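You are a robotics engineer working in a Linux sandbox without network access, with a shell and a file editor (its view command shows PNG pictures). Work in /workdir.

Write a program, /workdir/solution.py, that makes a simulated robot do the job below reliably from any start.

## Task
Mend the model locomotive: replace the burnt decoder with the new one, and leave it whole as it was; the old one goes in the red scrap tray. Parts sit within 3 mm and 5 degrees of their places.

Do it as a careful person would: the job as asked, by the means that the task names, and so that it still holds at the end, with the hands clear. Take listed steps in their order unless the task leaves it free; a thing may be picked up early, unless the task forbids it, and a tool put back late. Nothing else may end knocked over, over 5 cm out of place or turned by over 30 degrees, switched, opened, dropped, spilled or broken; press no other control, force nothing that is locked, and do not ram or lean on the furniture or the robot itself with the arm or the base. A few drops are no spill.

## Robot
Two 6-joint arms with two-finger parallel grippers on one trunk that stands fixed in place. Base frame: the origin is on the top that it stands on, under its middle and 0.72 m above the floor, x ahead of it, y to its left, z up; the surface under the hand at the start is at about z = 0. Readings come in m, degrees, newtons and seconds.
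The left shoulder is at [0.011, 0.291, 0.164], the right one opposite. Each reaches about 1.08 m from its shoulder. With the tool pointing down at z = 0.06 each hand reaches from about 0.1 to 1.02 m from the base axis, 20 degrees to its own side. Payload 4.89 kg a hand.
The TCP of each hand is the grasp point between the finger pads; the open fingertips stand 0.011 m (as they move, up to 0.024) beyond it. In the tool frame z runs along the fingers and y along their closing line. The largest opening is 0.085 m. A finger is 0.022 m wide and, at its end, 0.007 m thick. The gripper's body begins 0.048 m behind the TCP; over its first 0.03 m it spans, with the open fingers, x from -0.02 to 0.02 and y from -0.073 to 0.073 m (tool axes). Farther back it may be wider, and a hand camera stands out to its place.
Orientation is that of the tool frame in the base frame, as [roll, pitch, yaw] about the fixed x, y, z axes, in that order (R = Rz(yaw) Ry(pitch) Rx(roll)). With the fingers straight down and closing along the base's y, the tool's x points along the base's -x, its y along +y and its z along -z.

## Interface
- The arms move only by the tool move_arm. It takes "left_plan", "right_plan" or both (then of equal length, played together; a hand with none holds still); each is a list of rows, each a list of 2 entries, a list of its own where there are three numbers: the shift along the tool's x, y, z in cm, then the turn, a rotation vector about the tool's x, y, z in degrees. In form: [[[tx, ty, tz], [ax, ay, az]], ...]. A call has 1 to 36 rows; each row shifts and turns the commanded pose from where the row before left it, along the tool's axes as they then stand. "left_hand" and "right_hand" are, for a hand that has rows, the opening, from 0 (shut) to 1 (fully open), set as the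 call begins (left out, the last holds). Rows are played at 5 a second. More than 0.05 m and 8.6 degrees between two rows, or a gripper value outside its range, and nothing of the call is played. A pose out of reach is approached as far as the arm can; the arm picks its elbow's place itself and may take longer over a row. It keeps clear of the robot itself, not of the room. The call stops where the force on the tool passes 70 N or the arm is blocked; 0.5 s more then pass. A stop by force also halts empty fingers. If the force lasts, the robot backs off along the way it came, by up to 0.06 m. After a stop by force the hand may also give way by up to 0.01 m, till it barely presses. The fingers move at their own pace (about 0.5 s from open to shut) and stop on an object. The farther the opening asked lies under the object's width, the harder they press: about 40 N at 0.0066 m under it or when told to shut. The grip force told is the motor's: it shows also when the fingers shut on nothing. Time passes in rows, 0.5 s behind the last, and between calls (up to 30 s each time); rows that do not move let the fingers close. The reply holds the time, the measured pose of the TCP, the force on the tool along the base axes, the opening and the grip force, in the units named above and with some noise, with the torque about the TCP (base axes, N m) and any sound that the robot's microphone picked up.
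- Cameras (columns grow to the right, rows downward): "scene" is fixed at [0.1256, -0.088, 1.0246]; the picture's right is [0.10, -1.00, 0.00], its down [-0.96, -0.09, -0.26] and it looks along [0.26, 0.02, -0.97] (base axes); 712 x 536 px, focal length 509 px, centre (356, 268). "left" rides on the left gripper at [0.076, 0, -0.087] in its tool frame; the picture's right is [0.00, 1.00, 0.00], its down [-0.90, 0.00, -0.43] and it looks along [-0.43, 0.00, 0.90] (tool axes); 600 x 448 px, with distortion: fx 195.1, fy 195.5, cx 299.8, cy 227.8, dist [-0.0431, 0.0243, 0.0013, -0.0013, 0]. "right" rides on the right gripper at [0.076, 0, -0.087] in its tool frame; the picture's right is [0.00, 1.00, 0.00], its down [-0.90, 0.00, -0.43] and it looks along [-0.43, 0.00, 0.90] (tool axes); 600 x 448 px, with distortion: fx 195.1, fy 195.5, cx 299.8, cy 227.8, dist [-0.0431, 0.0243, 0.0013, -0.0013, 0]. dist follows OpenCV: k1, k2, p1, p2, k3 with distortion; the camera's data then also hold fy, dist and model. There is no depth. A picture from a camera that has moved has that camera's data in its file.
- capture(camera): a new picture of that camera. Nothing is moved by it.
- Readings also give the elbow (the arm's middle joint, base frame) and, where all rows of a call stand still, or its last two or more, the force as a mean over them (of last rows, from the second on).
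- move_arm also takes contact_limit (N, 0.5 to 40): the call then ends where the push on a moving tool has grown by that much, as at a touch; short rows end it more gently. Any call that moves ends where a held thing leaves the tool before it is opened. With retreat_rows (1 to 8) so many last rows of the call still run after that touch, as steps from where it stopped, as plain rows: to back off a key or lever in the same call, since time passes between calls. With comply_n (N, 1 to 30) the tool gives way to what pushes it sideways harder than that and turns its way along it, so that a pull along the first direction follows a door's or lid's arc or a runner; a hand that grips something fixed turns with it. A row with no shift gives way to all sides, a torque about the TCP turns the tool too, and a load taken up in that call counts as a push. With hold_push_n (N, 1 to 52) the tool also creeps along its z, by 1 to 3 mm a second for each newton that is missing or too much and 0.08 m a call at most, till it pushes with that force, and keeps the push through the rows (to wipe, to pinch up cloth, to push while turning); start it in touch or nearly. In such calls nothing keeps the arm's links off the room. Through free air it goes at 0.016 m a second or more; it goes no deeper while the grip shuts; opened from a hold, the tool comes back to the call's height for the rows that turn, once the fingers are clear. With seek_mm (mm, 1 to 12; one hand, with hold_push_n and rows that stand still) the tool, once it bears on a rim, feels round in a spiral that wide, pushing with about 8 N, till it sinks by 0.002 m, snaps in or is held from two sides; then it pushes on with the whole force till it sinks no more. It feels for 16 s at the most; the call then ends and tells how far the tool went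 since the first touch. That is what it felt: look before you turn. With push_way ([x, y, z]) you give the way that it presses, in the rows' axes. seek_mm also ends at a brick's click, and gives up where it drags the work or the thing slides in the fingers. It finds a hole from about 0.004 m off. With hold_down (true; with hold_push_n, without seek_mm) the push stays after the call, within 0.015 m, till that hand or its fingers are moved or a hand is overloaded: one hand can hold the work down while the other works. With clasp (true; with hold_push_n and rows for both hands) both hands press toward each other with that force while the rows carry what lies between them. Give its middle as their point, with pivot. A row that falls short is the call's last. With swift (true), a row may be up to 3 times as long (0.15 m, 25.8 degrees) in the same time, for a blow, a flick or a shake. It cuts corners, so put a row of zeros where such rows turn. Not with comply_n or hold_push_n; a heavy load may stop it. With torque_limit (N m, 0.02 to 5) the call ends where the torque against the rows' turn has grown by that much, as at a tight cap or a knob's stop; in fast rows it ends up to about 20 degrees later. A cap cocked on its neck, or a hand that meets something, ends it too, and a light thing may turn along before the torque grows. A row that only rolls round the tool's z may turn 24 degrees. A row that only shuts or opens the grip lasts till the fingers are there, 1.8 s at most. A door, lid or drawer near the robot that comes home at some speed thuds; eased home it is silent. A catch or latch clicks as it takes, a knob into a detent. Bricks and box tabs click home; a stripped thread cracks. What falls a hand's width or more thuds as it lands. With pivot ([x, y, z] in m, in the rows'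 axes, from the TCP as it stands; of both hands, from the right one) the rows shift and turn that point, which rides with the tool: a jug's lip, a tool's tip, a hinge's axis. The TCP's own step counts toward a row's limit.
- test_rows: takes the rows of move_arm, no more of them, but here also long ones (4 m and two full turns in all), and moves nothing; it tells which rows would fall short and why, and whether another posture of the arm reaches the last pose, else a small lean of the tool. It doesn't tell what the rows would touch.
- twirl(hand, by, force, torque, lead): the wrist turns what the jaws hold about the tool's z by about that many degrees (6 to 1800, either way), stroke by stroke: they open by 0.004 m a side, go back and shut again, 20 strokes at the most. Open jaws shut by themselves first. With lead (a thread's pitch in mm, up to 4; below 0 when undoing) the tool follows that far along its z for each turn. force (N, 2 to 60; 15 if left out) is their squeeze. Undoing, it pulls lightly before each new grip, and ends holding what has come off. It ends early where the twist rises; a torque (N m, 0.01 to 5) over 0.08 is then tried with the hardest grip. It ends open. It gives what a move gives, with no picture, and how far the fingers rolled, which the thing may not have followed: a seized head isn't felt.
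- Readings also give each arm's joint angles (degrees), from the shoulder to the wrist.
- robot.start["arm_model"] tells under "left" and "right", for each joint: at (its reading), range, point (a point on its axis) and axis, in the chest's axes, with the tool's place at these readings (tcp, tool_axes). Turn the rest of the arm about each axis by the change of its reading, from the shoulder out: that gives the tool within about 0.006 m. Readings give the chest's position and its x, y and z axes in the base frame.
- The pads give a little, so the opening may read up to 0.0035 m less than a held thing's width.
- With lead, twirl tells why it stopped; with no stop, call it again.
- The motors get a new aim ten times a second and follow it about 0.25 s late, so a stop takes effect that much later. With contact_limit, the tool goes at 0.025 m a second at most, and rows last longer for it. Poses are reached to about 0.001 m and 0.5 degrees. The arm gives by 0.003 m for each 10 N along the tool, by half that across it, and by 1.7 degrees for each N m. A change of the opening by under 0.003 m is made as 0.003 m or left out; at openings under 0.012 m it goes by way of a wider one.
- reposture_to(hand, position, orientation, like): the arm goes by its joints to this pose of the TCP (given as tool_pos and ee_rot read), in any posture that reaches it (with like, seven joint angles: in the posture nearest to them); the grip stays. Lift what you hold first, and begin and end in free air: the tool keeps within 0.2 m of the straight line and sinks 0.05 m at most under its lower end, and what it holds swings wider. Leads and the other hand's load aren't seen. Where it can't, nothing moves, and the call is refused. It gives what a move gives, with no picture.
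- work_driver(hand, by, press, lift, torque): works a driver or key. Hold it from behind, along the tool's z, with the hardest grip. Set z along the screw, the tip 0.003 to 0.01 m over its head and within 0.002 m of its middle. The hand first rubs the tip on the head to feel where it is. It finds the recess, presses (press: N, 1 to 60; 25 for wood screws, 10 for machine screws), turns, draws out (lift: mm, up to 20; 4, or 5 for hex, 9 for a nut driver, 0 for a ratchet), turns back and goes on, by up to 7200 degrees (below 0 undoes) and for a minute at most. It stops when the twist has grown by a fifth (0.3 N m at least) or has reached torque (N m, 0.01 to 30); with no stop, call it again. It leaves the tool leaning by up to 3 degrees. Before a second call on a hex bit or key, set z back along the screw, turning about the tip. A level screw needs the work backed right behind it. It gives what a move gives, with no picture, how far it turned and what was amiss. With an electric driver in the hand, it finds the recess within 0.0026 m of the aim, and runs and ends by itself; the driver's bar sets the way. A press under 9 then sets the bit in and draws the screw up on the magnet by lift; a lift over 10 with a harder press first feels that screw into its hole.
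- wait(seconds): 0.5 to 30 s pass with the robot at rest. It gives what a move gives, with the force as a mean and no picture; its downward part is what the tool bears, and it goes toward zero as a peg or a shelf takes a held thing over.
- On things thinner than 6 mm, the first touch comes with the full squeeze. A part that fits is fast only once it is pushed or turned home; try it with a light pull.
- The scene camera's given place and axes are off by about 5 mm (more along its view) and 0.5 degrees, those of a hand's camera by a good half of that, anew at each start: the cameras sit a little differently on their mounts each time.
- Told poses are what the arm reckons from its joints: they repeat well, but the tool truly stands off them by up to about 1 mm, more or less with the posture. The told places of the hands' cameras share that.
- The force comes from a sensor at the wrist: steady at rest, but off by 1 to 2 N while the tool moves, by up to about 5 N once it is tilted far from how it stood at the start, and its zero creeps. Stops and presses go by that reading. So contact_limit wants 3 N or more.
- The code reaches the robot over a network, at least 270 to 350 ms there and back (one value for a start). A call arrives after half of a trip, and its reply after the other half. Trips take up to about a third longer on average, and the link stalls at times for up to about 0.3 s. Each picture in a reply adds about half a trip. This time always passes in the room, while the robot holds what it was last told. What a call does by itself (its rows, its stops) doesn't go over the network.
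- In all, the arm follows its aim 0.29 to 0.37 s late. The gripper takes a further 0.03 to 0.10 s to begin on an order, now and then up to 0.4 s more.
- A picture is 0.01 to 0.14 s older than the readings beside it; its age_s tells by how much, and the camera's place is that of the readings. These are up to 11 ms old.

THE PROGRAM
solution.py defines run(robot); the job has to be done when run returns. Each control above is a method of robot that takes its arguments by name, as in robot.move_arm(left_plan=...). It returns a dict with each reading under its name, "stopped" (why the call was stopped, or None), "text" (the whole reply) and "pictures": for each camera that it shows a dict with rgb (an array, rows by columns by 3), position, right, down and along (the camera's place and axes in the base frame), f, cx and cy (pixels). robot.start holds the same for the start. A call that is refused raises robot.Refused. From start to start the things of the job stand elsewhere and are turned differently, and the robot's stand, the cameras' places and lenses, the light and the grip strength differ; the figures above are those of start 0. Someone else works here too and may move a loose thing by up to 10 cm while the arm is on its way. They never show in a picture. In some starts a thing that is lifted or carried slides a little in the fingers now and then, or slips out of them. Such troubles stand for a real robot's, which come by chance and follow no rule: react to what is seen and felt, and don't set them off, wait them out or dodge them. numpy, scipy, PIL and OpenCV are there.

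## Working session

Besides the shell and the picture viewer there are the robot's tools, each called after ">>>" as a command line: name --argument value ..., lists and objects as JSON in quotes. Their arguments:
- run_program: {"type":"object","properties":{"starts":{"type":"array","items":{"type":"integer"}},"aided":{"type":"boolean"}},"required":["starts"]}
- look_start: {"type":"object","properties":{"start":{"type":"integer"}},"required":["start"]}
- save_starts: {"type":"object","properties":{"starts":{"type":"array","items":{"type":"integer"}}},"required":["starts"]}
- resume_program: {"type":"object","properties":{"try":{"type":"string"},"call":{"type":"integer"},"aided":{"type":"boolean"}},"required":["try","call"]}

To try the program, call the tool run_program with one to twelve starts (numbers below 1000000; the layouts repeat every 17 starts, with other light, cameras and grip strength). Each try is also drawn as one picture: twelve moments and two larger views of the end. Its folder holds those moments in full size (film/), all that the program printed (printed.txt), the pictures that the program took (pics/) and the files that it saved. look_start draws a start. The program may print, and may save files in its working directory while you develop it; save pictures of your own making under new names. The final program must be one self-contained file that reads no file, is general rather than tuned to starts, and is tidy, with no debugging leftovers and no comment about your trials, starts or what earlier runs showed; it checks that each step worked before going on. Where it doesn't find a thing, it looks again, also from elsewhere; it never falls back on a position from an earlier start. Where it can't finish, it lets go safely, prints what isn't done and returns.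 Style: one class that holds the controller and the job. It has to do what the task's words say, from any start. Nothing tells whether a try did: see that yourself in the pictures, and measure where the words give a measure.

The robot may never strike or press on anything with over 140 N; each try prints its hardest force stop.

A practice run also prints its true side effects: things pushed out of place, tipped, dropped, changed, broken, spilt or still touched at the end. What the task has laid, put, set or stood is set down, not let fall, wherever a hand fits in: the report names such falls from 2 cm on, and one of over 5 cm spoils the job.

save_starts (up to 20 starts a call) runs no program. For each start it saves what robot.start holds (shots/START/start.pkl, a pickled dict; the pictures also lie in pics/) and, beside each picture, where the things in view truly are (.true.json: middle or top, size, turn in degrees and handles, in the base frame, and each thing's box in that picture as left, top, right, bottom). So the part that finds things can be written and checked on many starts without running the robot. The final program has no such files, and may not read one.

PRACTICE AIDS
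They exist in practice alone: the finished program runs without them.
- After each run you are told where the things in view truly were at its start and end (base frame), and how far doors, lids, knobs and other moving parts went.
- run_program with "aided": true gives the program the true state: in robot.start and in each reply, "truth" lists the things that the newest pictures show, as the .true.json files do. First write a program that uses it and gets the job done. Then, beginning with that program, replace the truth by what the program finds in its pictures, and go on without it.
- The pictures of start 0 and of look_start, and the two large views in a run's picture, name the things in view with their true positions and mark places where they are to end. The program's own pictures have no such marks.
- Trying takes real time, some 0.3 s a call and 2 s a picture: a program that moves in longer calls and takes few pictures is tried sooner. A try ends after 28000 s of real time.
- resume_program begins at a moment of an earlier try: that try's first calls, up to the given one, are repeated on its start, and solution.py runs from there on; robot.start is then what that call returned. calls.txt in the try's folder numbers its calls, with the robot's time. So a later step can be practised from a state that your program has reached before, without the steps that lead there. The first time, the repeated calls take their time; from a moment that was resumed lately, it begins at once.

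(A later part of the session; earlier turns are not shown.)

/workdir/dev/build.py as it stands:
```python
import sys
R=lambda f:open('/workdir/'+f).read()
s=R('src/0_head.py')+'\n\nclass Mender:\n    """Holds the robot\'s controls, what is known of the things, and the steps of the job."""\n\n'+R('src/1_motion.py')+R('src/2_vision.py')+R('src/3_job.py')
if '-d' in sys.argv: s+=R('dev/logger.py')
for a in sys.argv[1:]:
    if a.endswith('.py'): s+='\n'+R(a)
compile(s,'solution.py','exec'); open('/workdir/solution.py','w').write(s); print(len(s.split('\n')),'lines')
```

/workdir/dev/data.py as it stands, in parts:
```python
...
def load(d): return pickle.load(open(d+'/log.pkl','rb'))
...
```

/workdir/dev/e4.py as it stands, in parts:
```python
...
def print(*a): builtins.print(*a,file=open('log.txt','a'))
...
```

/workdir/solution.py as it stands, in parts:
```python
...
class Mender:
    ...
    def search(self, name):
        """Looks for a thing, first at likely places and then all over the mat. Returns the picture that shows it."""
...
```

View /workdir/runs/045_start73/film.png

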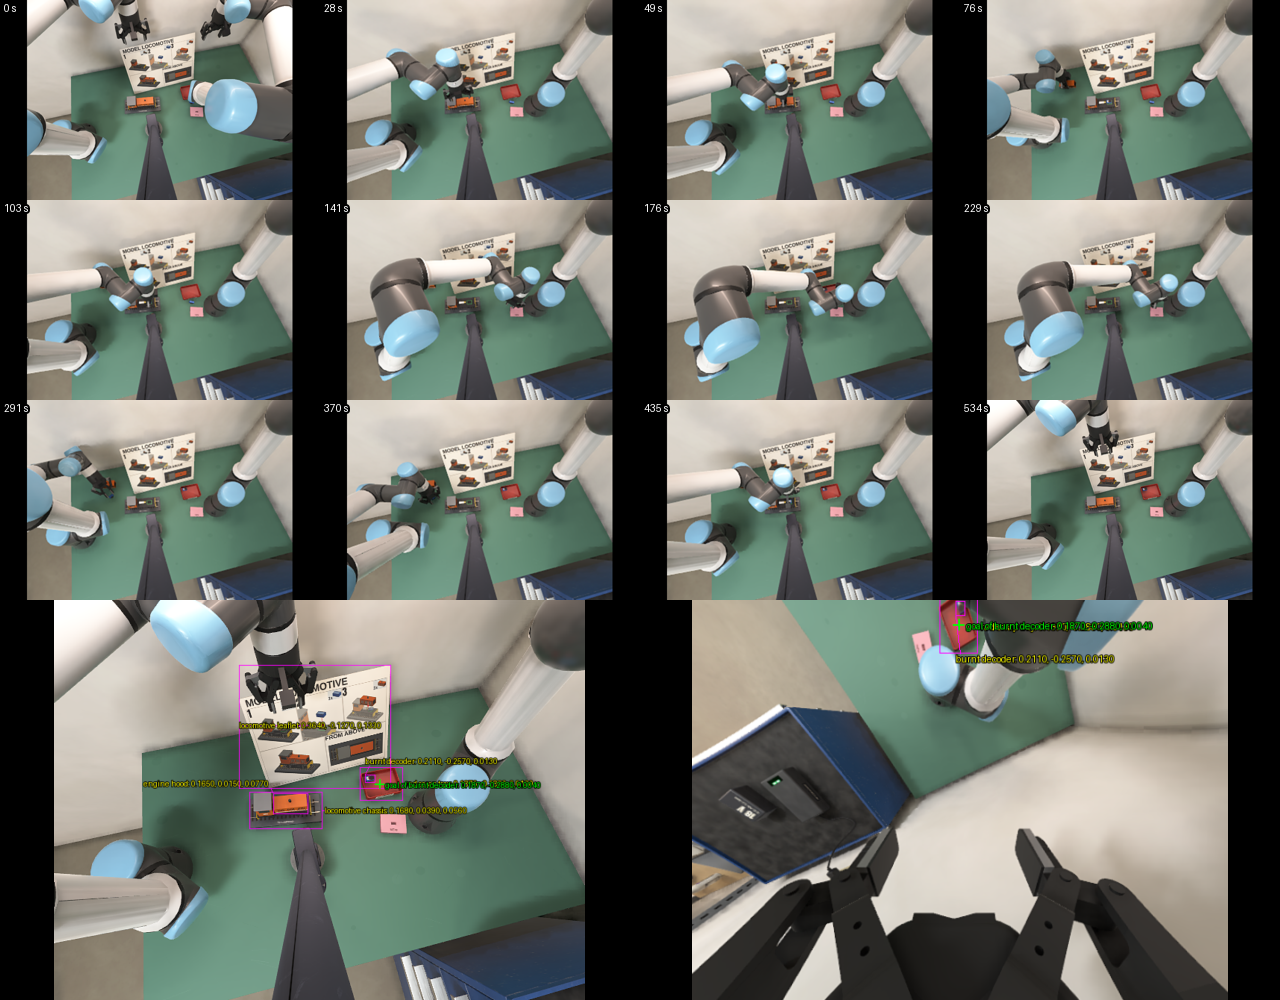

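```bash
cd /workdir && sed -n 58,100p runs/045_start73/log.txt | cut -c1-230; awk 'length>120' solution.py | wc -l; python3 dev/build.py; awk 'length>120' solution.py | wc -l; python3 -m pyflakes solution.py 2>&1 | head
```

```text
 111.0 #52 > set_down list216 tray
  check_load v16 = False [-0.71 -0.43 17.7 ] [-0.1 -0.  -0. ] world [191.5, -292.8, 112.5]h-97.8t10.2 TRUE [0.192, -0.293, 0.109] -98.0 10 (0.1s)
  confirm tray v17 = None [187.5, -289.1, 0.0]h89.4t0.0 TRUE [0.186, -0.288, 0.013] -91.0 0 (0.0s)
  check_load v17 = False [-0.71 -0.43 17.7 ] [-0.1 -0.  -0. ] world [187.8, -288.8, 51.4]h-90.8t0.1 TRUE [0.188, -0.288, 0.048] -91.0 0 (0.0s)
      #57 120.3 {'contact_limit': 4} ["stopped in row 21 (left hand): the force on the tool changed by as much as was asked; the commanded pose now lies on the row's line, as far along as the tool got"] [0.1882, -0.289, 0.034] [0.
  feel_down [187.9, -288.4, 33.7]h89.4t179.9 0.04 = 0.0003  (0.0s)
  120.3 #57 > let_go 
 124.8 #59 > examine old decoder 2
  look_at [0.188, -0.29, 0.016] 0.125 old decoder [] = v18 [188.4, -311.3, 86.2]h89.8t170.0 (0.1s)
  recognise old decoder [v18] = True [188.7, -289.5, 15.3]h-87.9t3.4 TRUE [0.188, -0.289, 0.013] -90.0 0 (0.4s)
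  look_at [0.189, -0.289, 0.015] 0.125 old decoder [v18] = v19 [210.7, -289.4, 85.6]h179.3t170.0 (0.1s)
  recognise old decoder [v18,v19] = True [188.7, -289.5, 15.6]h-89.9t0.7 TRUE [0.188, -0.289, 0.013] -90.0 0 (0.7s)
 recognise tray [v18,v19] = True [188.0, -287.4, 0.0]h89.3t0.0 TRUE [0.186, -0.288, 0.013] -91.0 0 (0.1s)
131.5 #63 > fit_new_decoder 
 131.5 #63 > examine new decoder 3
  look_at [0.116, -0.275, 0.018] 0.125 new decoder [] = v20 [90.5, -250.1, 59.6]h-45.6t170.2 (0.1s)
  recognise new decoder [v20] = True [115.0, -274.4, 11.3]h61.8t63.5 TRUE [0.114, -0.274, 0.009] 64.0 90 (0.4s)
  look_at [0.115, -0.274, 0.011] 0.125 new decoder [v20] = v21 [100.0, -290.2, 81.4]h44.4t170.0 (0.1s)
  recognise new decoder [v20,v21] = True [116.8, -275.4, 8.4]h63.8t90.5 TRUE [0.114, -0.274, 0.009] 64.0 90 (0.7s)
      TRUTH moved burnt decoder [0.188, -0.289, 0.013] -90.0 -> [0.21, -0.257, 0.013] -90.0 0
   recognise old decoder [v22] = True [195.2, -257.8, 34.8]h-41.7t57.5 TRUE [0.21, -0.257, 0.013] -90.0 0 (0.4s)
  look_at [0.117, -0.275, 0.008] 0.125 new decoder [v20,v21] = v22 [155.9, -275.3, 70.0]h179.4t175.1 (0.5s)
  recognise new decoder [v20,v21,v22] = True [116.9, -275.5, 8.3]h64.3t88.4 TRUE [0.114, -0.274, 0.009] 64.0 90 (1.0s)
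 read_label [v20,v21,v22] = 0  (0.0s)
 best_grip new decoder list232 = grip([0.0, 19.3, -3.4]h90.0t80.0 [ 77.  77. -64.] o0.042 c8.26)  (4.6s)
 154.6 #70 > pick new decoder grip([0.0, 19.3, -3.4]h90.0t80.0 [ 77.  77. -64.] o0.042 c8.26)
  recognise old decoder [v23] = True [206.3, -263.0, 31.5]h-96.2t13.8 TRUE [0.21, -0.257, 0.013] -90.0 0 (0.3s)
  confirm new decoder v23 = None [116.9, -275.5, 8.3]h64.3t88.4 TRUE [0.114, -0.274, 0.009] 64.0 90 (0.0s)
  !! settle [113.3, -273.7, 27.5]h-25.6t168.4: RuntimeError the arm fell short of its aim
179.0 #76 > back_off 
181.1 #78 > fit_new_decoder 
 181.1 #78 > examine new decoder 3
   recognise old decoder [v25] = True [211.2, -257.6, 15.9]h-91.1t7.1 TRUE [0.21, -0.257, 0.013] -90.0 0 (0.4s)
  look_at [0.117, -0.276, 0.008] 0.125 new decoder [] = v25 [102.8, -293.1, 77.9]h49.3t170.4 (0.5s)
  recognise new decoder [v25] = True [116.1, -275.9, 6.9]h64.3t91.3 TRUE [0.114, -0.274, 0.009] 64.0 90 (0.3s)
  look_at [0.116, -0.276, 0.007] 0.125 new decoder [v25] = v26 [85.1, -250.1, 69.1]h-40.7t175.0 (0.1s)
  recognise new decoder [v25,v26] = True [115.6, -275.1, 8.0]h64.1t96.5 TRUE [0.114, -0.274, 0.009] 64.0 90 (0.6s)
  look_at [0.116, -0.275, 0.008] 0.125 new decoder [v25,v26] = v27 [155.2, -282.2, 70.2]h169.2t174.8 (0.1s)
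  recognise new decoder [v25,v26,v27] = True [117.0, -275.6, 8.5]h64.7t88.0 TRUE [0.114, -0.274, 0.009] 64.0 90 (0.9s)
 read_label [v25,v26,v27] = 0  (0.0s)
 best_grip new decoder list232 = grip([0.0, 20.2, -3.0]h0.0t90.0 [   0. -127.  127.] o0.030 c10.96)  (3.1s)
 203.6 #85 > pick new decoder grip([0.0, 20.2, -3.0]h0.0t90.0 [   0. -127.  127.] o0.030 c10.96)
  confirm new decoder v28 = None [116.7, -275.9, 8.5]h64.5t88.0 TRUE [0.114, -0.274, 0.009] 64.0 90 (0.0s)
17
1357 lines
0
python3.13: No module named pyflakes
```

```bash
cd /workdir && python3 - <<'EOF'
import ast,re,collections
s=open('solution.py').read(); t=ast.parse(s)
defs=[n.name for n in ast.walk(t) if isinstance(n,(ast.FunctionDef,ast.ClassDef))]+[x.id for n in t.body if isinstance(n,ast.Assign) for x in ast.walk(n.targets[0]) if isinstance(x,ast.Name)]
print([d for d in defs if len(re.findall(r'\b'+d+r'\b',s))<2])
print([l for l in s.split('\n') if re.search(r'open\(|truth|pickle|print\(|start [0-9]|trial|debug',l)])
print(s.count('\n'), len(s))
EOF
wc -l src/*; md5sum solution.py; cp solution.py dev/final_a.py
```

```text
['__init__']
['                print(f"Stopped, as {trouble}. Not done: {\', \'.join(list(steps)[index:])}.")', '            print("The new decoder is in, the hood is back on and the old decoder lies in the scrap tray.")']
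1356 74847
  269 src/0_head.py
  258 src/1_motion.py
  455 src/2_vision.py
  369 src/3_job.py
 1351 total
b6a9898eb35211e7c6595f6fc56680b0  solution.py
```

>>> run_program --starts '[102,103,104,105,106,107,108,109,110]'

```text
start 102: the program ran to its end; ended at 323 s after 159 calls; force stops 0; side effects: none; picture: runs/046_start102/film.png
truly, at the start (base frame, m): locomotive chassis middle [0.28, -0.026, 0.056], turned -54.0 degrees; new decoder middle [0.282, -0.28, 0.011], turned 72.0 degrees; engine hood middle [0.294, -0.045, 0.077], turned -54.0 degrees; loco scrap top [0.44, -0.233, 0.004], turned -101.0 degrees; locomotive leaflet middle [0.625, 0.025, 0.133], turned -88.0 degrees; red scrap tray middle [0.44, -0.233, 0.013], turned -101.0 degrees
truly, at the end (base frame, m): locomotive chassis middle [0.279, -0.026, 0.056], turned -54.0 degrees; engine hood middle [0.293, -0.046, 0.077], turned -54.0 degrees; burnt decoder middle [0.438, -0.234, 0.013], turned -44.0 degrees; loco scrap top [0.44, -0.233, 0.004], turned -101.0 degrees; decoder holder middle [0.312, -0.23, 0.006], turned -94.0 degrees; locomotive leaflet middle [0.625, 0.025, 0.133], turned -88.0 degrees; red scrap tray middle [0.44, -0.233, 0.013], turned -101.0 degrees
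The new decoder is in, the hood is back on and the old decoder lies in the scrap tray.

start 103: the program ran to its end; ended at 339 s after 161 calls; force stops 0; side effects: none; picture: runs/046_start103/film.png
truly, at the start (base frame, m): locomotive chassis middle [0.22, -0.087, 0.056], turned -95.0 degrees; new decoder middle [0.313, -0.236, 0.009], turned -165.0 degrees; engine hood middle [0.218, -0.111, 0.077], turned -95.0 degrees; loco scrap top [0.4, -0.258, 0.004], turned -91.0 degrees; locomotive leaflet middle [0.559, -0.114, 0.133], turned -90.0 degrees; decoder holder middle [0.285, -0.299, 0.006], turned -83.0 degrees; red scrap tray middle [0.4, -0.258, 0.013], turned -91.0 degrees
truly, at the end (base frame, m): locomotive chassis middle [0.22, -0.087, 0.056], turned -95.0 degrees; engine hood middle [0.218, -0.111, 0.077], turned -95.0 degrees; burnt decoder middle [0.401, -0.259, 0.013], turned -90.0 degrees; loco scrap top [0.4, -0.258, 0.004], turned -91.0 degrees; locomotive leaflet middle [0.559, -0.114, 0.133], turned -90.0 degrees; red scrap tray middle [0.4, -0.258, 0.013], turned -91.0 degrees; decoder holder middle [0.285, -0.299, 0.006], turned -83.0 degrees
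The new decoder is in, the hood is back on and the old decoder lies in the scrap tray.

start 104: the program ran to its end; ended at 328 s after 159 calls; force stops 0; side effects: none; picture: runs/046_start104/film.png
truly, at the start (base frame, m): locomotive chassis middle [0.227, -0.057, 0.056], turned -91.0 degrees; new decoder middle [0.149, -0.314, 0.015], turned -51.0 degrees; engine hood middle [0.226, -0.081, 0.077], turned -91.0 degrees; loco scrap top [0.279, -0.248, 0.004], turned 4.0 degrees; locomotive leaflet middle [0.468, -0.124, 0.133], turned -88.0 degrees; red scrap tray middle [0.279, -0.248, 0.013], turned 4.0 degrees
truly, at the end (base frame, m): locomotive chassis middle [0.227, -0.057, 0.056], turned -91.0 degrees; engine hood middle [0.226, -0.081, 0.077], turned -91.0 degrees; burnt decoder middle [0.28, -0.249, 0.013], turned -83.0 degrees; loco scrap top [0.279, -0.248, 0.004], turned 4.0 degrees; locomotive leaflet middle [0.468, -0.124, 0.133], turned -88.0 degrees; red scrap tray middle [0.279, -0.248, 0.013], turned 4.0 degrees
The new decoder is in, the hood is back on and the old decoder lies in the scrap tray.

start 105: the program ran to its end; ended at 334 s after 158 calls; force stops 0; side effects: none; picture: runs/046_start105/film.png
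truly, at the start (base frame, m): locomotive chassis middle [0.326, -0.002, 0.056], turned -53.0 degrees; new decoder middle [0.32, -0.261, 0.011], turned 80.0 degrees; engine hood middle [0.341, -0.021, 0.077], turned -53.0 degrees; loco scrap top [0.491, -0.247, 0.004], turned -99.0 degrees; locomotive leaflet middle [0.576, 0.059, 0.133], turned -96.0 degrees; red scrap tray middle [0.491, -0.247, 0.013], turned -99.0 degrees
truly, at the end (base frame, m): locomotive chassis middle [0.326, -0.002, 0.056], turned -53.0 degrees; engine hood middle [0.341, -0.021, 0.077], turned -53.0 degrees; burnt decoder middle [0.491, -0.247, 0.013], turned -68.0 degrees; loco scrap top [0.491, -0.247, 0.004], turned -99.0 degrees; decoder holder middle [0.307, -0.201, 0.006], turned -109.0 degrees; locomotive leaflet middle [0.576, 0.059, 0.133], turned -96.0 degrees
The new decoder is in, the hood is back on and the old decoder lies in the scrap tray.

start 106: the program ran to its end; ended at 298 s after 136 calls; force stops 0; side effects: none; picture: runs/046_start106/film.png
truly, at the start (base frame, m): locomotive chassis middle [0.404, -0.017, 0.056], turned -110.0 degrees; new decoder middle [0.273, -0.214, 0.011], turned 107.0 degrees; engine hood middle [0.396, -0.04, 0.077], turned -110.0 degrees; loco scrap top [0.434, -0.247, 0.004], turned -87.0 degrees; locomotive leaflet middle [0.618, -0.025, 0.133], turned -90.0 degrees; red scrap tray middle [0.434, -0.247, 0.013], turned -87.0 degrees; decoder holder middle [0.311, -0.257, 0.006], turned -77.0 degrees
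truly, at the end (base frame, m): locomotive chassis middle [0.404, -0.017, 0.056], turned -110.0 degrees; engine hood middle [0.396, -0.04, 0.077], turned -110.0 degrees; burnt decoder middle [0.435, -0.246, 0.013], turned -116.0 degrees; loco scrap top [0.434, -0.247, 0.004], turned -87.0 degrees; decoder holder middle [0.311, -0.257, 0.006], turned -77.0 degrees; locomotive leaflet middle [0.618, -0.025, 0.133], turned -90.0 degrees; red scrap tray middle [0.434, -0.247, 0.013], turned -87.0 degrees
The new decoder is in, the hood is back on and the old decoder lies in the scrap tray.

start 107: the program ran to its end; ended at 445 s after 207 calls; force stops 0; side effects: none; picture: runs/046_start107/film.png
truly, at the start (base frame, m): locomotive chassis middle [0.169, 0.039, 0.056], turned -98.0 degrees; new decoder middle [0.114, -0.274, 0.009], turned 64.0 degrees; engine hood middle [0.165, 0.015, 0.077], turned -98.0 degrees; loco scrap top [0.186, -0.288, 0.004], turned -91.0 degrees; locomotive leaflet middle [0.364, -0.127, 0.133], turned -87.0 degrees
truly, at the end (base frame, m): locomotive chassis middle [0.168, 0.039, 0.056], turned -98.0 degrees; engine hood middle [0.165, 0.015, 0.077], turned -98.0 degrees; burnt decoder middle [0.187, -0.288, 0.013], turned -91.0 degrees; loco scrap top [0.186, -0.288, 0.004], turned -91.0 degrees; locomotive leaflet middle [0.364, -0.127, 0.133], turned -87.0 degrees; red scrap tray middle [0.186, -0.288, 0.013], turned -91.0 degrees
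The new decoder is in, the hood is back on and the old decoder lies in the scrap tray.

start 108: the program ran to its end; ended at 286 s after 135 calls; force stops 0; side effects: none; picture: runs/046_start108/film.png
truly, at the start (base frame, m): locomotive chassis middle [0.188, -0.037, 0.056], turned -69.0 degrees; new decoder middle [0.259, -0.283, 0.015], turned -69.0 degrees; engine hood middle [0.197, -0.059, 0.077], turned -69.0 degrees; loco scrap top [0.384, -0.2, 0.004], turned -74.0 degrees; locomotive leaflet middle [0.561, -0.082, 0.133], turned -89.0 degrees; red scrap tray middle [0.384, -0.2, 0.013], turned -74.0 degrees; decoder holder middle [0.259, -0.283, 0.006], turned -69.0 degrees
truly, at the end (base frame, m): locomotive chassis middle [0.187, -0.037, 0.056], turned -69.0 degrees; engine hood middle [0.196, -0.059, 0.077], turned -68.0 degrees; burnt decoder middle [0.384, -0.203, 0.013], turned -71.0 degrees; loco scrap top [0.384, -0.2, 0.004], turned -74.0 degrees; locomotive leaflet middle [0.561, -0.082, 0.133], turned -89.0 degrees; red scrap tray middle [0.384, -0.2, 0.013], turned -74.0 degrees; decoder holder middle [0.259, -0.283, 0.006], turned -69.0 degrees
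The new decoder is in, the hood is back on and the old decoder lies in the scrap tray.

start 109: the program ran to its end; ended at 284 s after 134 calls; force stops 0; side effects: none; picture: runs/046_start109/film.png
truly, at the start (base frame, m): locomotive chassis middle [0.24, 0.024, 0.056], turned -121.0 degrees; new decoder middle [0.23, -0.254, 0.015], turned -72.0 degrees; engine hood middle [0.228, 0.004, 0.077], turned -121.0 degrees; loco scrap top [0.385, -0.342, 0.004], turned -99.0 degrees; locomotive leaflet middle [0.555, -0.104, 0.133], turned -91.0 degrees; red scrap tray middle [0.385, -0.342, 0.013], turned -99.0 degrees
truly, at the end (base frame, m): locomotive chassis middle [0.24, 0.024, 0.056], turned -121.0 degrees; engine hood middle [0.228, 0.004, 0.077], turned -121.0 degrees; burnt decoder middle [0.386, -0.342, 0.013], turned -128.0 degrees; loco scrap top [0.385, -0.342, 0.004], turned -99.0 degrees; locomotive leaflet middle [0.555, -0.104, 0.133], turned -91.0 degrees; decoder holder middle [0.23, -0.254, 0.006], turned -72.0 degrees
The new decoder is in, the hood is back on and the old decoder lies in the scrap tray.

start 110: the program ran to its end; ended at 274 s after 136 calls; force stops 0; side effects: none; picture: runs/046_start110/film.png
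truly, at the start (base frame, m): locomotive chassis middle [0.285, -0.013, 0.056], turned -67.0 degrees; new decoder middle [0.361, -0.189, 0.011], turned 115.0 degrees; engine hood middle [0.295, -0.035, 0.077], turned -67.0 degrees; loco scrap top [0.485, -0.272, 0.004], turned -116.0 degrees; locomotive leaflet middle [0.554, 0.066, 0.133], turned -107.0 degrees; red scrap tray middle [0.485, -0.272, 0.013], turned -116.0 degrees; decoder holder middle [0.362, -0.242, 0.006], turned -80.0 degrees
truly, at the end (base frame, m): locomotive chassis middle [0.285, -0.013, 0.056], turned -67.0 degrees; engine hood middle [0.294, -0.035, 0.077], turned -67.0 degrees; burnt decoder middle [0.488, -0.272, 0.015], turned -116.0 degrees; loco scrap top [0.485, -0.272, 0.004], turned -116.0 degrees; locomotive leaflet middle [0.554, 0.066, 0.133], turned -107.0 degrees; decoder holder middle [0.362, -0.242, 0.006], turned -80.0 degrees
The new decoder is in, the hood is back on and the old decoder lies in the scrap tray.
```

>>> run_program --starts '[111,112,113,114,115,116,117,118]'

```text
start 111: the program ran to its end; ended at 296 s after 138 calls; force stops 0; side effects: none; picture: runs/047_start111/film.png
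truly, at the start (base frame, m): locomotive chassis middle [0.251, 0.08, 0.056], turned -30.0 degrees; new decoder middle [0.294, -0.197, 0.009], turned -144.0 degrees; engine hood middle [0.272, 0.068, 0.077], turned -30.0 degrees; loco scrap top [0.457, -0.283, 0.004], turned -94.0 degrees; locomotive leaflet middle [0.563, 0.064, 0.133], turned -104.0 degrees; red scrap tray middle [0.457, -0.283, 0.013], turned -94.0 degrees; decoder holder middle [0.311, -0.282, 0.006], turned -107.0 degrees
truly, at the end (base frame, m): locomotive chassis middle [0.251, 0.081, 0.056], turned -30.0 degrees; engine hood middle [0.271, 0.069, 0.077], turned -29.0 degrees; burnt decoder middle [0.46, -0.282, 0.013], turned -123.0 degrees; loco scrap top [0.457, -0.283, 0.004], turned -94.0 degrees; locomotive leaflet middle [0.563, 0.064, 0.133], turned -104.0 degrees; decoder holder middle [0.311, -0.282, 0.006], turned -107.0 degrees
The new decoder is in, the hood is back on and the old decoder lies in the scrap tray.

start 112: the program ran to its end; ended at 335 s after 159 calls; force stops 0; side effects: none; picture: runs/047_start112/film.png
truly, at the start (base frame, m): locomotive chassis middle [0.306, -0.003, 0.056], turned -128.0 degrees; new decoder middle [0.257, -0.339, 0.009], turned -24.0 degrees; engine hood middle [0.292, -0.022, 0.077], turned -128.0 degrees; loco scrap top [0.382, -0.256, 0.004], turned -178.0 degrees; locomotive leaflet middle [0.572, -0.102, 0.133], turned -92.0 degrees; red scrap tray middle [0.382, -0.256, 0.013], turned -178.0 degrees
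truly, at the end (base frame, m): locomotive chassis middle [0.306, -0.003, 0.056], turned -128.0 degrees; engine hood middle [0.291, -0.022, 0.077], turned -128.0 degrees; burnt decoder middle [0.383, -0.257, 0.013], turned -116.0 degrees; loco scrap top [0.382, -0.256, 0.004], turned -178.0 degrees; locomotive leaflet middle [0.572, -0.102, 0.133], turned -92.0 degrees; decoder holder middle [0.264, -0.269, 0.006], turned -85.0 degrees; red scrap tray middle [0.382, -0.256, 0.013], turned -178.0 degrees
The new decoder is in, the hood is back on and the old decoder lies in the scrap tray.

start 113: the program ran to its end; ended at 336 s after 159 calls; force stops 0; side effects: none; picture: runs/047_start113/film.png
truly, at the start (base frame, m): locomotive chassis middle [0.278, -0.056, 0.056], turned -128.0 degrees; new decoder middle [0.276, -0.291, 0.008], turned -176.0 degrees; engine hood middle [0.263, -0.075, 0.077], turned -128.0 degrees; loco scrap top [0.394, -0.334, 0.004], turned -82.0 degrees; locomotive leaflet middle [0.566, -0.008, 0.133], turned -94.0 degrees; red scrap tray middle [0.394, -0.334, 0.013], turned -82.0 degrees; decoder holder middle [0.242, -0.242, 0.006], turned -113.0 degrees
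truly, at the end (base frame, m): locomotive chassis middle [0.278, -0.056, 0.056], turned -129.0 degrees; engine hood middle [0.263, -0.074, 0.077], turned -129.0 degrees; burnt decoder middle [0.393, -0.334, 0.013], turned -143.0 degrees; loco scrap top [0.394, -0.334, 0.004], turned -82.0 degrees; locomotive leaflet middle [0.566, -0.008, 0.133], turned -94.0 degrees; decoder holder middle [0.242, -0.242, 0.006], turned -113.0 degrees
The new decoder is in, the hood is back on and the old decoder lies in the scrap tray.

start 114: the program ran to its end; ended at 262 s after 133 calls; force stops 0; side effects: none; picture: runs/047_start114/film.png
truly, at the start (base frame, m): locomotive chassis middle [0.207, 0.043, 0.056], turned -131.0 degrees; new decoder middle [0.139, -0.247, 0.015], turned -104.0 degrees; engine hood middle [0.192, 0.025, 0.077], turned -131.0 degrees; loco scrap top [0.267, -0.303, 0.004], turned -95.0 degrees; locomotive leaflet middle [0.467, -0.164, 0.133], turned -92.0 degrees; red scrap tray middle [0.267, -0.303, 0.013], turned -95.0 degrees; decoder holder middle [0.139, -0.247, 0.006], turned -104.0 degrees
truly, at the end (base frame, m): locomotive chassis middle [0.207, 0.043, 0.056], turned -131.0 degrees; engine hood middle [0.191, 0.025, 0.077], turned -131.0 degrees; burnt decoder middle [0.269, -0.285, 0.013], turned -125.0 degrees; loco scrap top [0.267, -0.303, 0.004], turned -95.0 degrees; locomotive leaflet middle [0.467, -0.164, 0.133], turned -92.0 degrees; decoder holder middle [0.139, -0.247, 0.006], turned -104.0 degrees; red scrap tray middle [0.267, -0.303, 0.013], turned -95.0 degrees
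The new decoder is in, the hood is back on and the old decoder lies in the scrap tray.

start 115: the program ran to its end; ended at 330 s after 161 calls; force stops 0; side effects: none; picture: runs/047_start115/film.png
truly, at the start (base frame, m): locomotive chassis middle [0.327, -0.055, 0.056], turned -87.0 degrees; new decoder middle [0.285, -0.259, 0.008], turned -47.0 degrees; engine hood middle [0.328, -0.079, 0.077], turned -87.0 degrees; loco scrap top [0.4, -0.317, 0.004], turned -89.0 degrees; locomotive leaflet middle [0.566, -0.075, 0.133], turned -90.0 degrees
truly, at the end (base frame, m): locomotive chassis middle [0.327, -0.055, 0.056], turned -87.0 degrees; engine hood middle [0.328, -0.079, 0.077], turned -87.0 degrees; burnt decoder middle [0.401, -0.319, 0.013], turned -89.0 degrees; loco scrap top [0.4, -0.317, 0.004], turned -89.0 degrees; locomotive leaflet middle [0.566, -0.075, 0.133], turned -90.0 degrees; decoder holder middle [0.241, -0.281, 0.006], turned -69.0 degrees
The new decoder is in, the hood is back on and the old decoder lies in the scrap tray.

start 116: the program ran to its end; ended at 278 s after 134 calls; force stops 0; side effects: none; picture: runs/047_start116/film.png
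truly, at the start (base frame, m): locomotive chassis middle [0.214, -0.022, 0.056], turned -38.0 degrees; new decoder middle [0.271, -0.231, 0.011], turned 161.0 degrees; engine hood middle [0.233, -0.037, 0.077], turned -38.0 degrees; loco scrap top [0.429, -0.17, 0.004], turned -72.0 degrees; locomotive leaflet middle [0.62, -0.034, 0.133], turned -89.0 degrees; red scrap tray middle [0.429, -0.17, 0.013], turned -72.0 degrees; decoder holder middle [0.318, -0.241, 0.006], turned -87.0 degrees
truly, at the end (base frame, m): locomotive chassis middle [0.214, -0.022, 0.056], turned -38.0 degrees; engine hood middle [0.233, -0.037, 0.077], turned -39.0 degrees; burnt decoder middle [0.429, -0.167, 0.013], turned -42.0 degrees; loco scrap top [0.429, -0.17, 0.004], turned -72.0 degrees; red scrap tray middle [0.429, -0.17, 0.013], turned -72.0 degrees; decoder holder middle [0.318, -0.241, 0.006], turned -87.0 degrees; locomotive leaflet middle [0.62, -0.034, 0.133], turned -89.0 degrees
The new decoder is in, the hood is back on and the old decoder lies in the scrap tray.

start 117: the program ran to its end; ended at 303 s after 138 calls; force stops 0; side effects: none; picture: runs/047_start117/film.png
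truly, at the start (base frame, m): locomotive chassis middle [0.279, -0.048, 0.056], turned -142.0 degrees; new decoder middle [0.312, -0.253, 0.009], turned -160.0 degrees; engine hood middle [0.26, -0.063, 0.077], turned -142.0 degrees; loco scrap top [0.402, -0.314, 0.004], turned -84.0 degrees; locomotive leaflet middle [0.569, -0.143, 0.133], turned -90.0 degrees; red scrap tray middle [0.402, -0.314, 0.013], turned -84.0 degrees
truly, at the end (base frame, m): locomotive chassis middle [0.278, -0.048, 0.056], turned -143.0 degrees; engine hood middle [0.259, -0.063, 0.077], turned -143.0 degrees; burnt decoder middle [0.399, -0.315, 0.013], turned -144.0 degrees; loco scrap top [0.402, -0.314, 0.004], turned -84.0 degrees; locomotive leaflet middle [0.569, -0.143, 0.133], turned -90.0 degrees; decoder holder middle [0.24, -0.282, 0.006], turned -81.0 degrees
The new decoder is in, the hood is back on and the old decoder lies in the scrap tray.

start 118: the program ran to its end; ended at 277 s after 136 calls; force stops 0; side effects: none; picture: runs/047_start118/film.png
truly, at the start (base frame, m): locomotive chassis middle [0.225, 0.028, 0.056], turned -137.0 degrees; new decoder middle [0.31, -0.236, 0.009], turned -141.0 degrees; engine hood middle [0.207, 0.011, 0.077], turned -137.0 degrees; loco scrap top [0.387, -0.332, 0.004], turned -94.0 degrees; locomotive leaflet middle [0.568, -0.053, 0.133], turned -90.0 degrees; red scrap tray middle [0.387, -0.332, 0.013], turned -94.0 degrees
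truly, at the end (base frame, m): locomotive chassis middle [0.224, 0.028, 0.056], turned -137.0 degrees; engine hood middle [0.207, 0.011, 0.077], turned -137.0 degrees; burnt decoder middle [0.389, -0.331, 0.013], turned -152.0 degrees; loco scrap top [0.387, -0.332, 0.004], turned -94.0 degrees; locomotive leaflet middle [0.568, -0.053, 0.133], turned -90.0 degrees; decoder holder middle [0.247, -0.285, 0.006], turned -96.0 degrees
The new decoder is in, the hood is back on and the old decoder lies in the scrap tray.
```

```bash
cd /workdir && ls runs/046_start102 runs/046_start102/pics | head -70; tail -45 runs/046_start102/calls.txt | tr '\n' ';'; cat dev/mont.py
```

```text
runs/046_start102:
calls.txt
film
film.png
pics
printed.txt
solution.py

runs/046_start102/pics:
000_left.json
000_left.png
000_right.json
000_right.png
000_scene.json
000_scene.png
007_left.json
007_left.png
009_left.json
009_left.png
012_left.json
012_left.png
014_left.json
014_left.png
017_left.json
017_left.png
019_left.json
019_left.png
022_left.json
022_left.png
027_left.json
027_left.png
032_left.json
032_left.png
037_left.json
037_left.png
041_left.json
041_left.png
048_left.json
048_left.png
050_left.json
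050_left.png
055_left.json
055_left.png
060_left.json
060_left.png
067_left.json
067_left.png
068_left.json
068_left.png
071_left.json
071_left.png
078_left.json
078_left.png
080_left.json
080_left.png
083_left.json
083_left.png
085_left.json
085_left.png
088_left.json
088_left.png
094_left.json
094_left.png
099_left.json
099_left.png
103_left.json
103_left.png
107_left.json
107_left.png
113_left.json
115 231.3 s move_arm;116 234.1 s move_arm;117 236.4 s move_arm;118 238.3 s move_arm;119 238.6 s capture;120 243.3 s move_arm;121 243.7 s capture;122 246.9 s move_arm;123 247.3 s capture;124 251.5 s move_arm;125 251.9 s capture;126 256.4 s move_arm;127 256.7 s capture;128 258.5 s test_rows;129 260.4 s move_arm;130 264.4 s move_arm;131 264.7 s capture;132 267.9 s move_arm;133 269.4 s move_arm;134 270.9 s move_arm;135 271.2 s capture;136 273.3 s move_arm;137 275.4 s move_arm;138 277.5 s move_arm;139 277.9 s capture;140 281.8 s move_arm;141 282.1 s capture;142 283.9 s move_arm;143 285.4 s move_arm;144 290.0 s move_arm;145 290.3 s capture;146 292.0 s move_arm;147 295.4 s move_arm;148 297.9 s move_arm;149 300.7 s move_arm;150 303.0 s move_arm;151 304.9 s move_arm;152 305.2 s capture;153 309.5 s move_arm;154 309.8 s capture;155 313.4 s move_arm;156 313.8 s capture;157 318.1 s move_arm;158 318.4 s capture;159 322.9 s move_arm;import sys
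from PIL import Image, ImageDraw
def mont(files, out, cols=3, crop=None, scale=1.0):
    ims=[]
    for f in files:
        im = Image.open(f).convert('RGB') if isinstance(f,str) else Image.fromarray(f)
        if crop: im=im.crop(crop)
        if scale!=1: im=im.resize((int(im.width*scale),int(im.height*scale)),Image.BICUBIC)
        if isinstance(f,str): ImageDraw.Draw(im).text((3,3),'/'.join(f.split('/')[-3::2]),fill=(255,255,0))
        ims.append(im)
    w=max(i.width for i in ims);h=max(i.height for i in ims)
    M=Image.new('RGB',(w*min(cols,len(ims)),h*((len(ims)+cols-1)//cols)))
    for j,im in enumerate(ims): M.paste(im,((j%cols)*w,(j//cols)*h))
    M.save(out)
if __name__=='__main__':
    import argparse
    a=argparse.ArgumentParser(); a.add_argument('files',nargs='+'); a.add_argument('-o',default='/tmp/a.png'); a.add_argument('-c',type=int,default=3); a.add_argument('-s',type=float,default=1); a.add_argument('--crop')
    a=a.parse_args(); mont(a.files,a.o,a.c,tuple(map(int,a.crop.split(','))) if a.crop else None,a.s)
```

```bash
cd /workdir && cat > dev/seatview.py <<'EOF'
# rectified view of the socket (cab to the left) in the two pictures taken after the decoder was seated
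import sys,glob,json,numpy as np,cv2
T={0:(.279,-.026,-54),1:(.22,-.087,-95),2:(.227,-.057,-91),3:(.326,-.002,-53),4:(.404,-.017,-110),5:(.168,.039,-98),6:(.187,-.037,-69),7:(.24,.024,-121),8:(.285,-.013,-67),9:(.251,.081,-30),10:(.306,-.003,-128),11:(.278,-.056,-128.5),12:(.207,.043,-131),13:(.327,-.055,-87),14:(.214,-.022,-38),15:(.278,-.048,-142.5),16:(.224,.028,-137)}
tiles=[]
for r in sys.argv[1:]:
    n=int(r.split('start')[1]); x,y,a=T[n%17]; a=np.radians(a); R=np.array([[np.cos(a),-np.sin(a),0],[np.sin(a),np.cos(a),0],[0,0,1]])
    g=np.stack([*np.meshgrid(np.linspace(.022,.072,200),np.linspace(.018,-.018,144)),np.full((144,200),.073)],-1)@R.T+[x,y,0]
    c=R@[.047,0,.073]+[x,y,0]; sel=[]
    for f in sorted(glob.glob(r+'/pics/*_left.json')):
        j=json.load(open(f)); A=np.array([j['right'],j['down'],j['along']]); p=np.array(j['position']); l=A@(c-p)
        if l[2]>0 and np.linalg.norm(l)<.135 and np.hypot(*l[:2])/l[2]<.6:
            uv=cv2.projectPoints(((g-p)@A.T).reshape(-1,3),np.zeros(3),np.zeros(3),np.array([[j['f'],0,j['cx']],[0,j.get('fy',j['f']),j['cy']],[0,0,1.]]),np.array(j.get('dist',[0]*5),float))[0].reshape(144,200,2).astype(np.float32)
            im=cv2.remap(cv2.imread(f[:-4]+'png'),uv,None,cv2.INTER_CUBIC)
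            b=im.astype(int); 
            if ((b[...,0]-b[...,2])>40).mean()>.05: sel.append((f.split('/')[-1][:3],im))
    for k,im in (sel[0],sel[-2],sel[-1]):
        im=im.copy(); cv2.putText(im,f'{n}:{k}',(2,12),0,.45,(0,255,255),1); tiles.append(im)
while len(tiles)%6: tiles.append(tiles[0]*0)
cv2.imwrite('/tmp/a.png',np.vstack([np.hstack(tiles[i:i+6]) for i in range(0,len(tiles),6)]))
EOF
python3 dev/seatview.py runs/046_* runs/047_*
```

```text
(no output)
```

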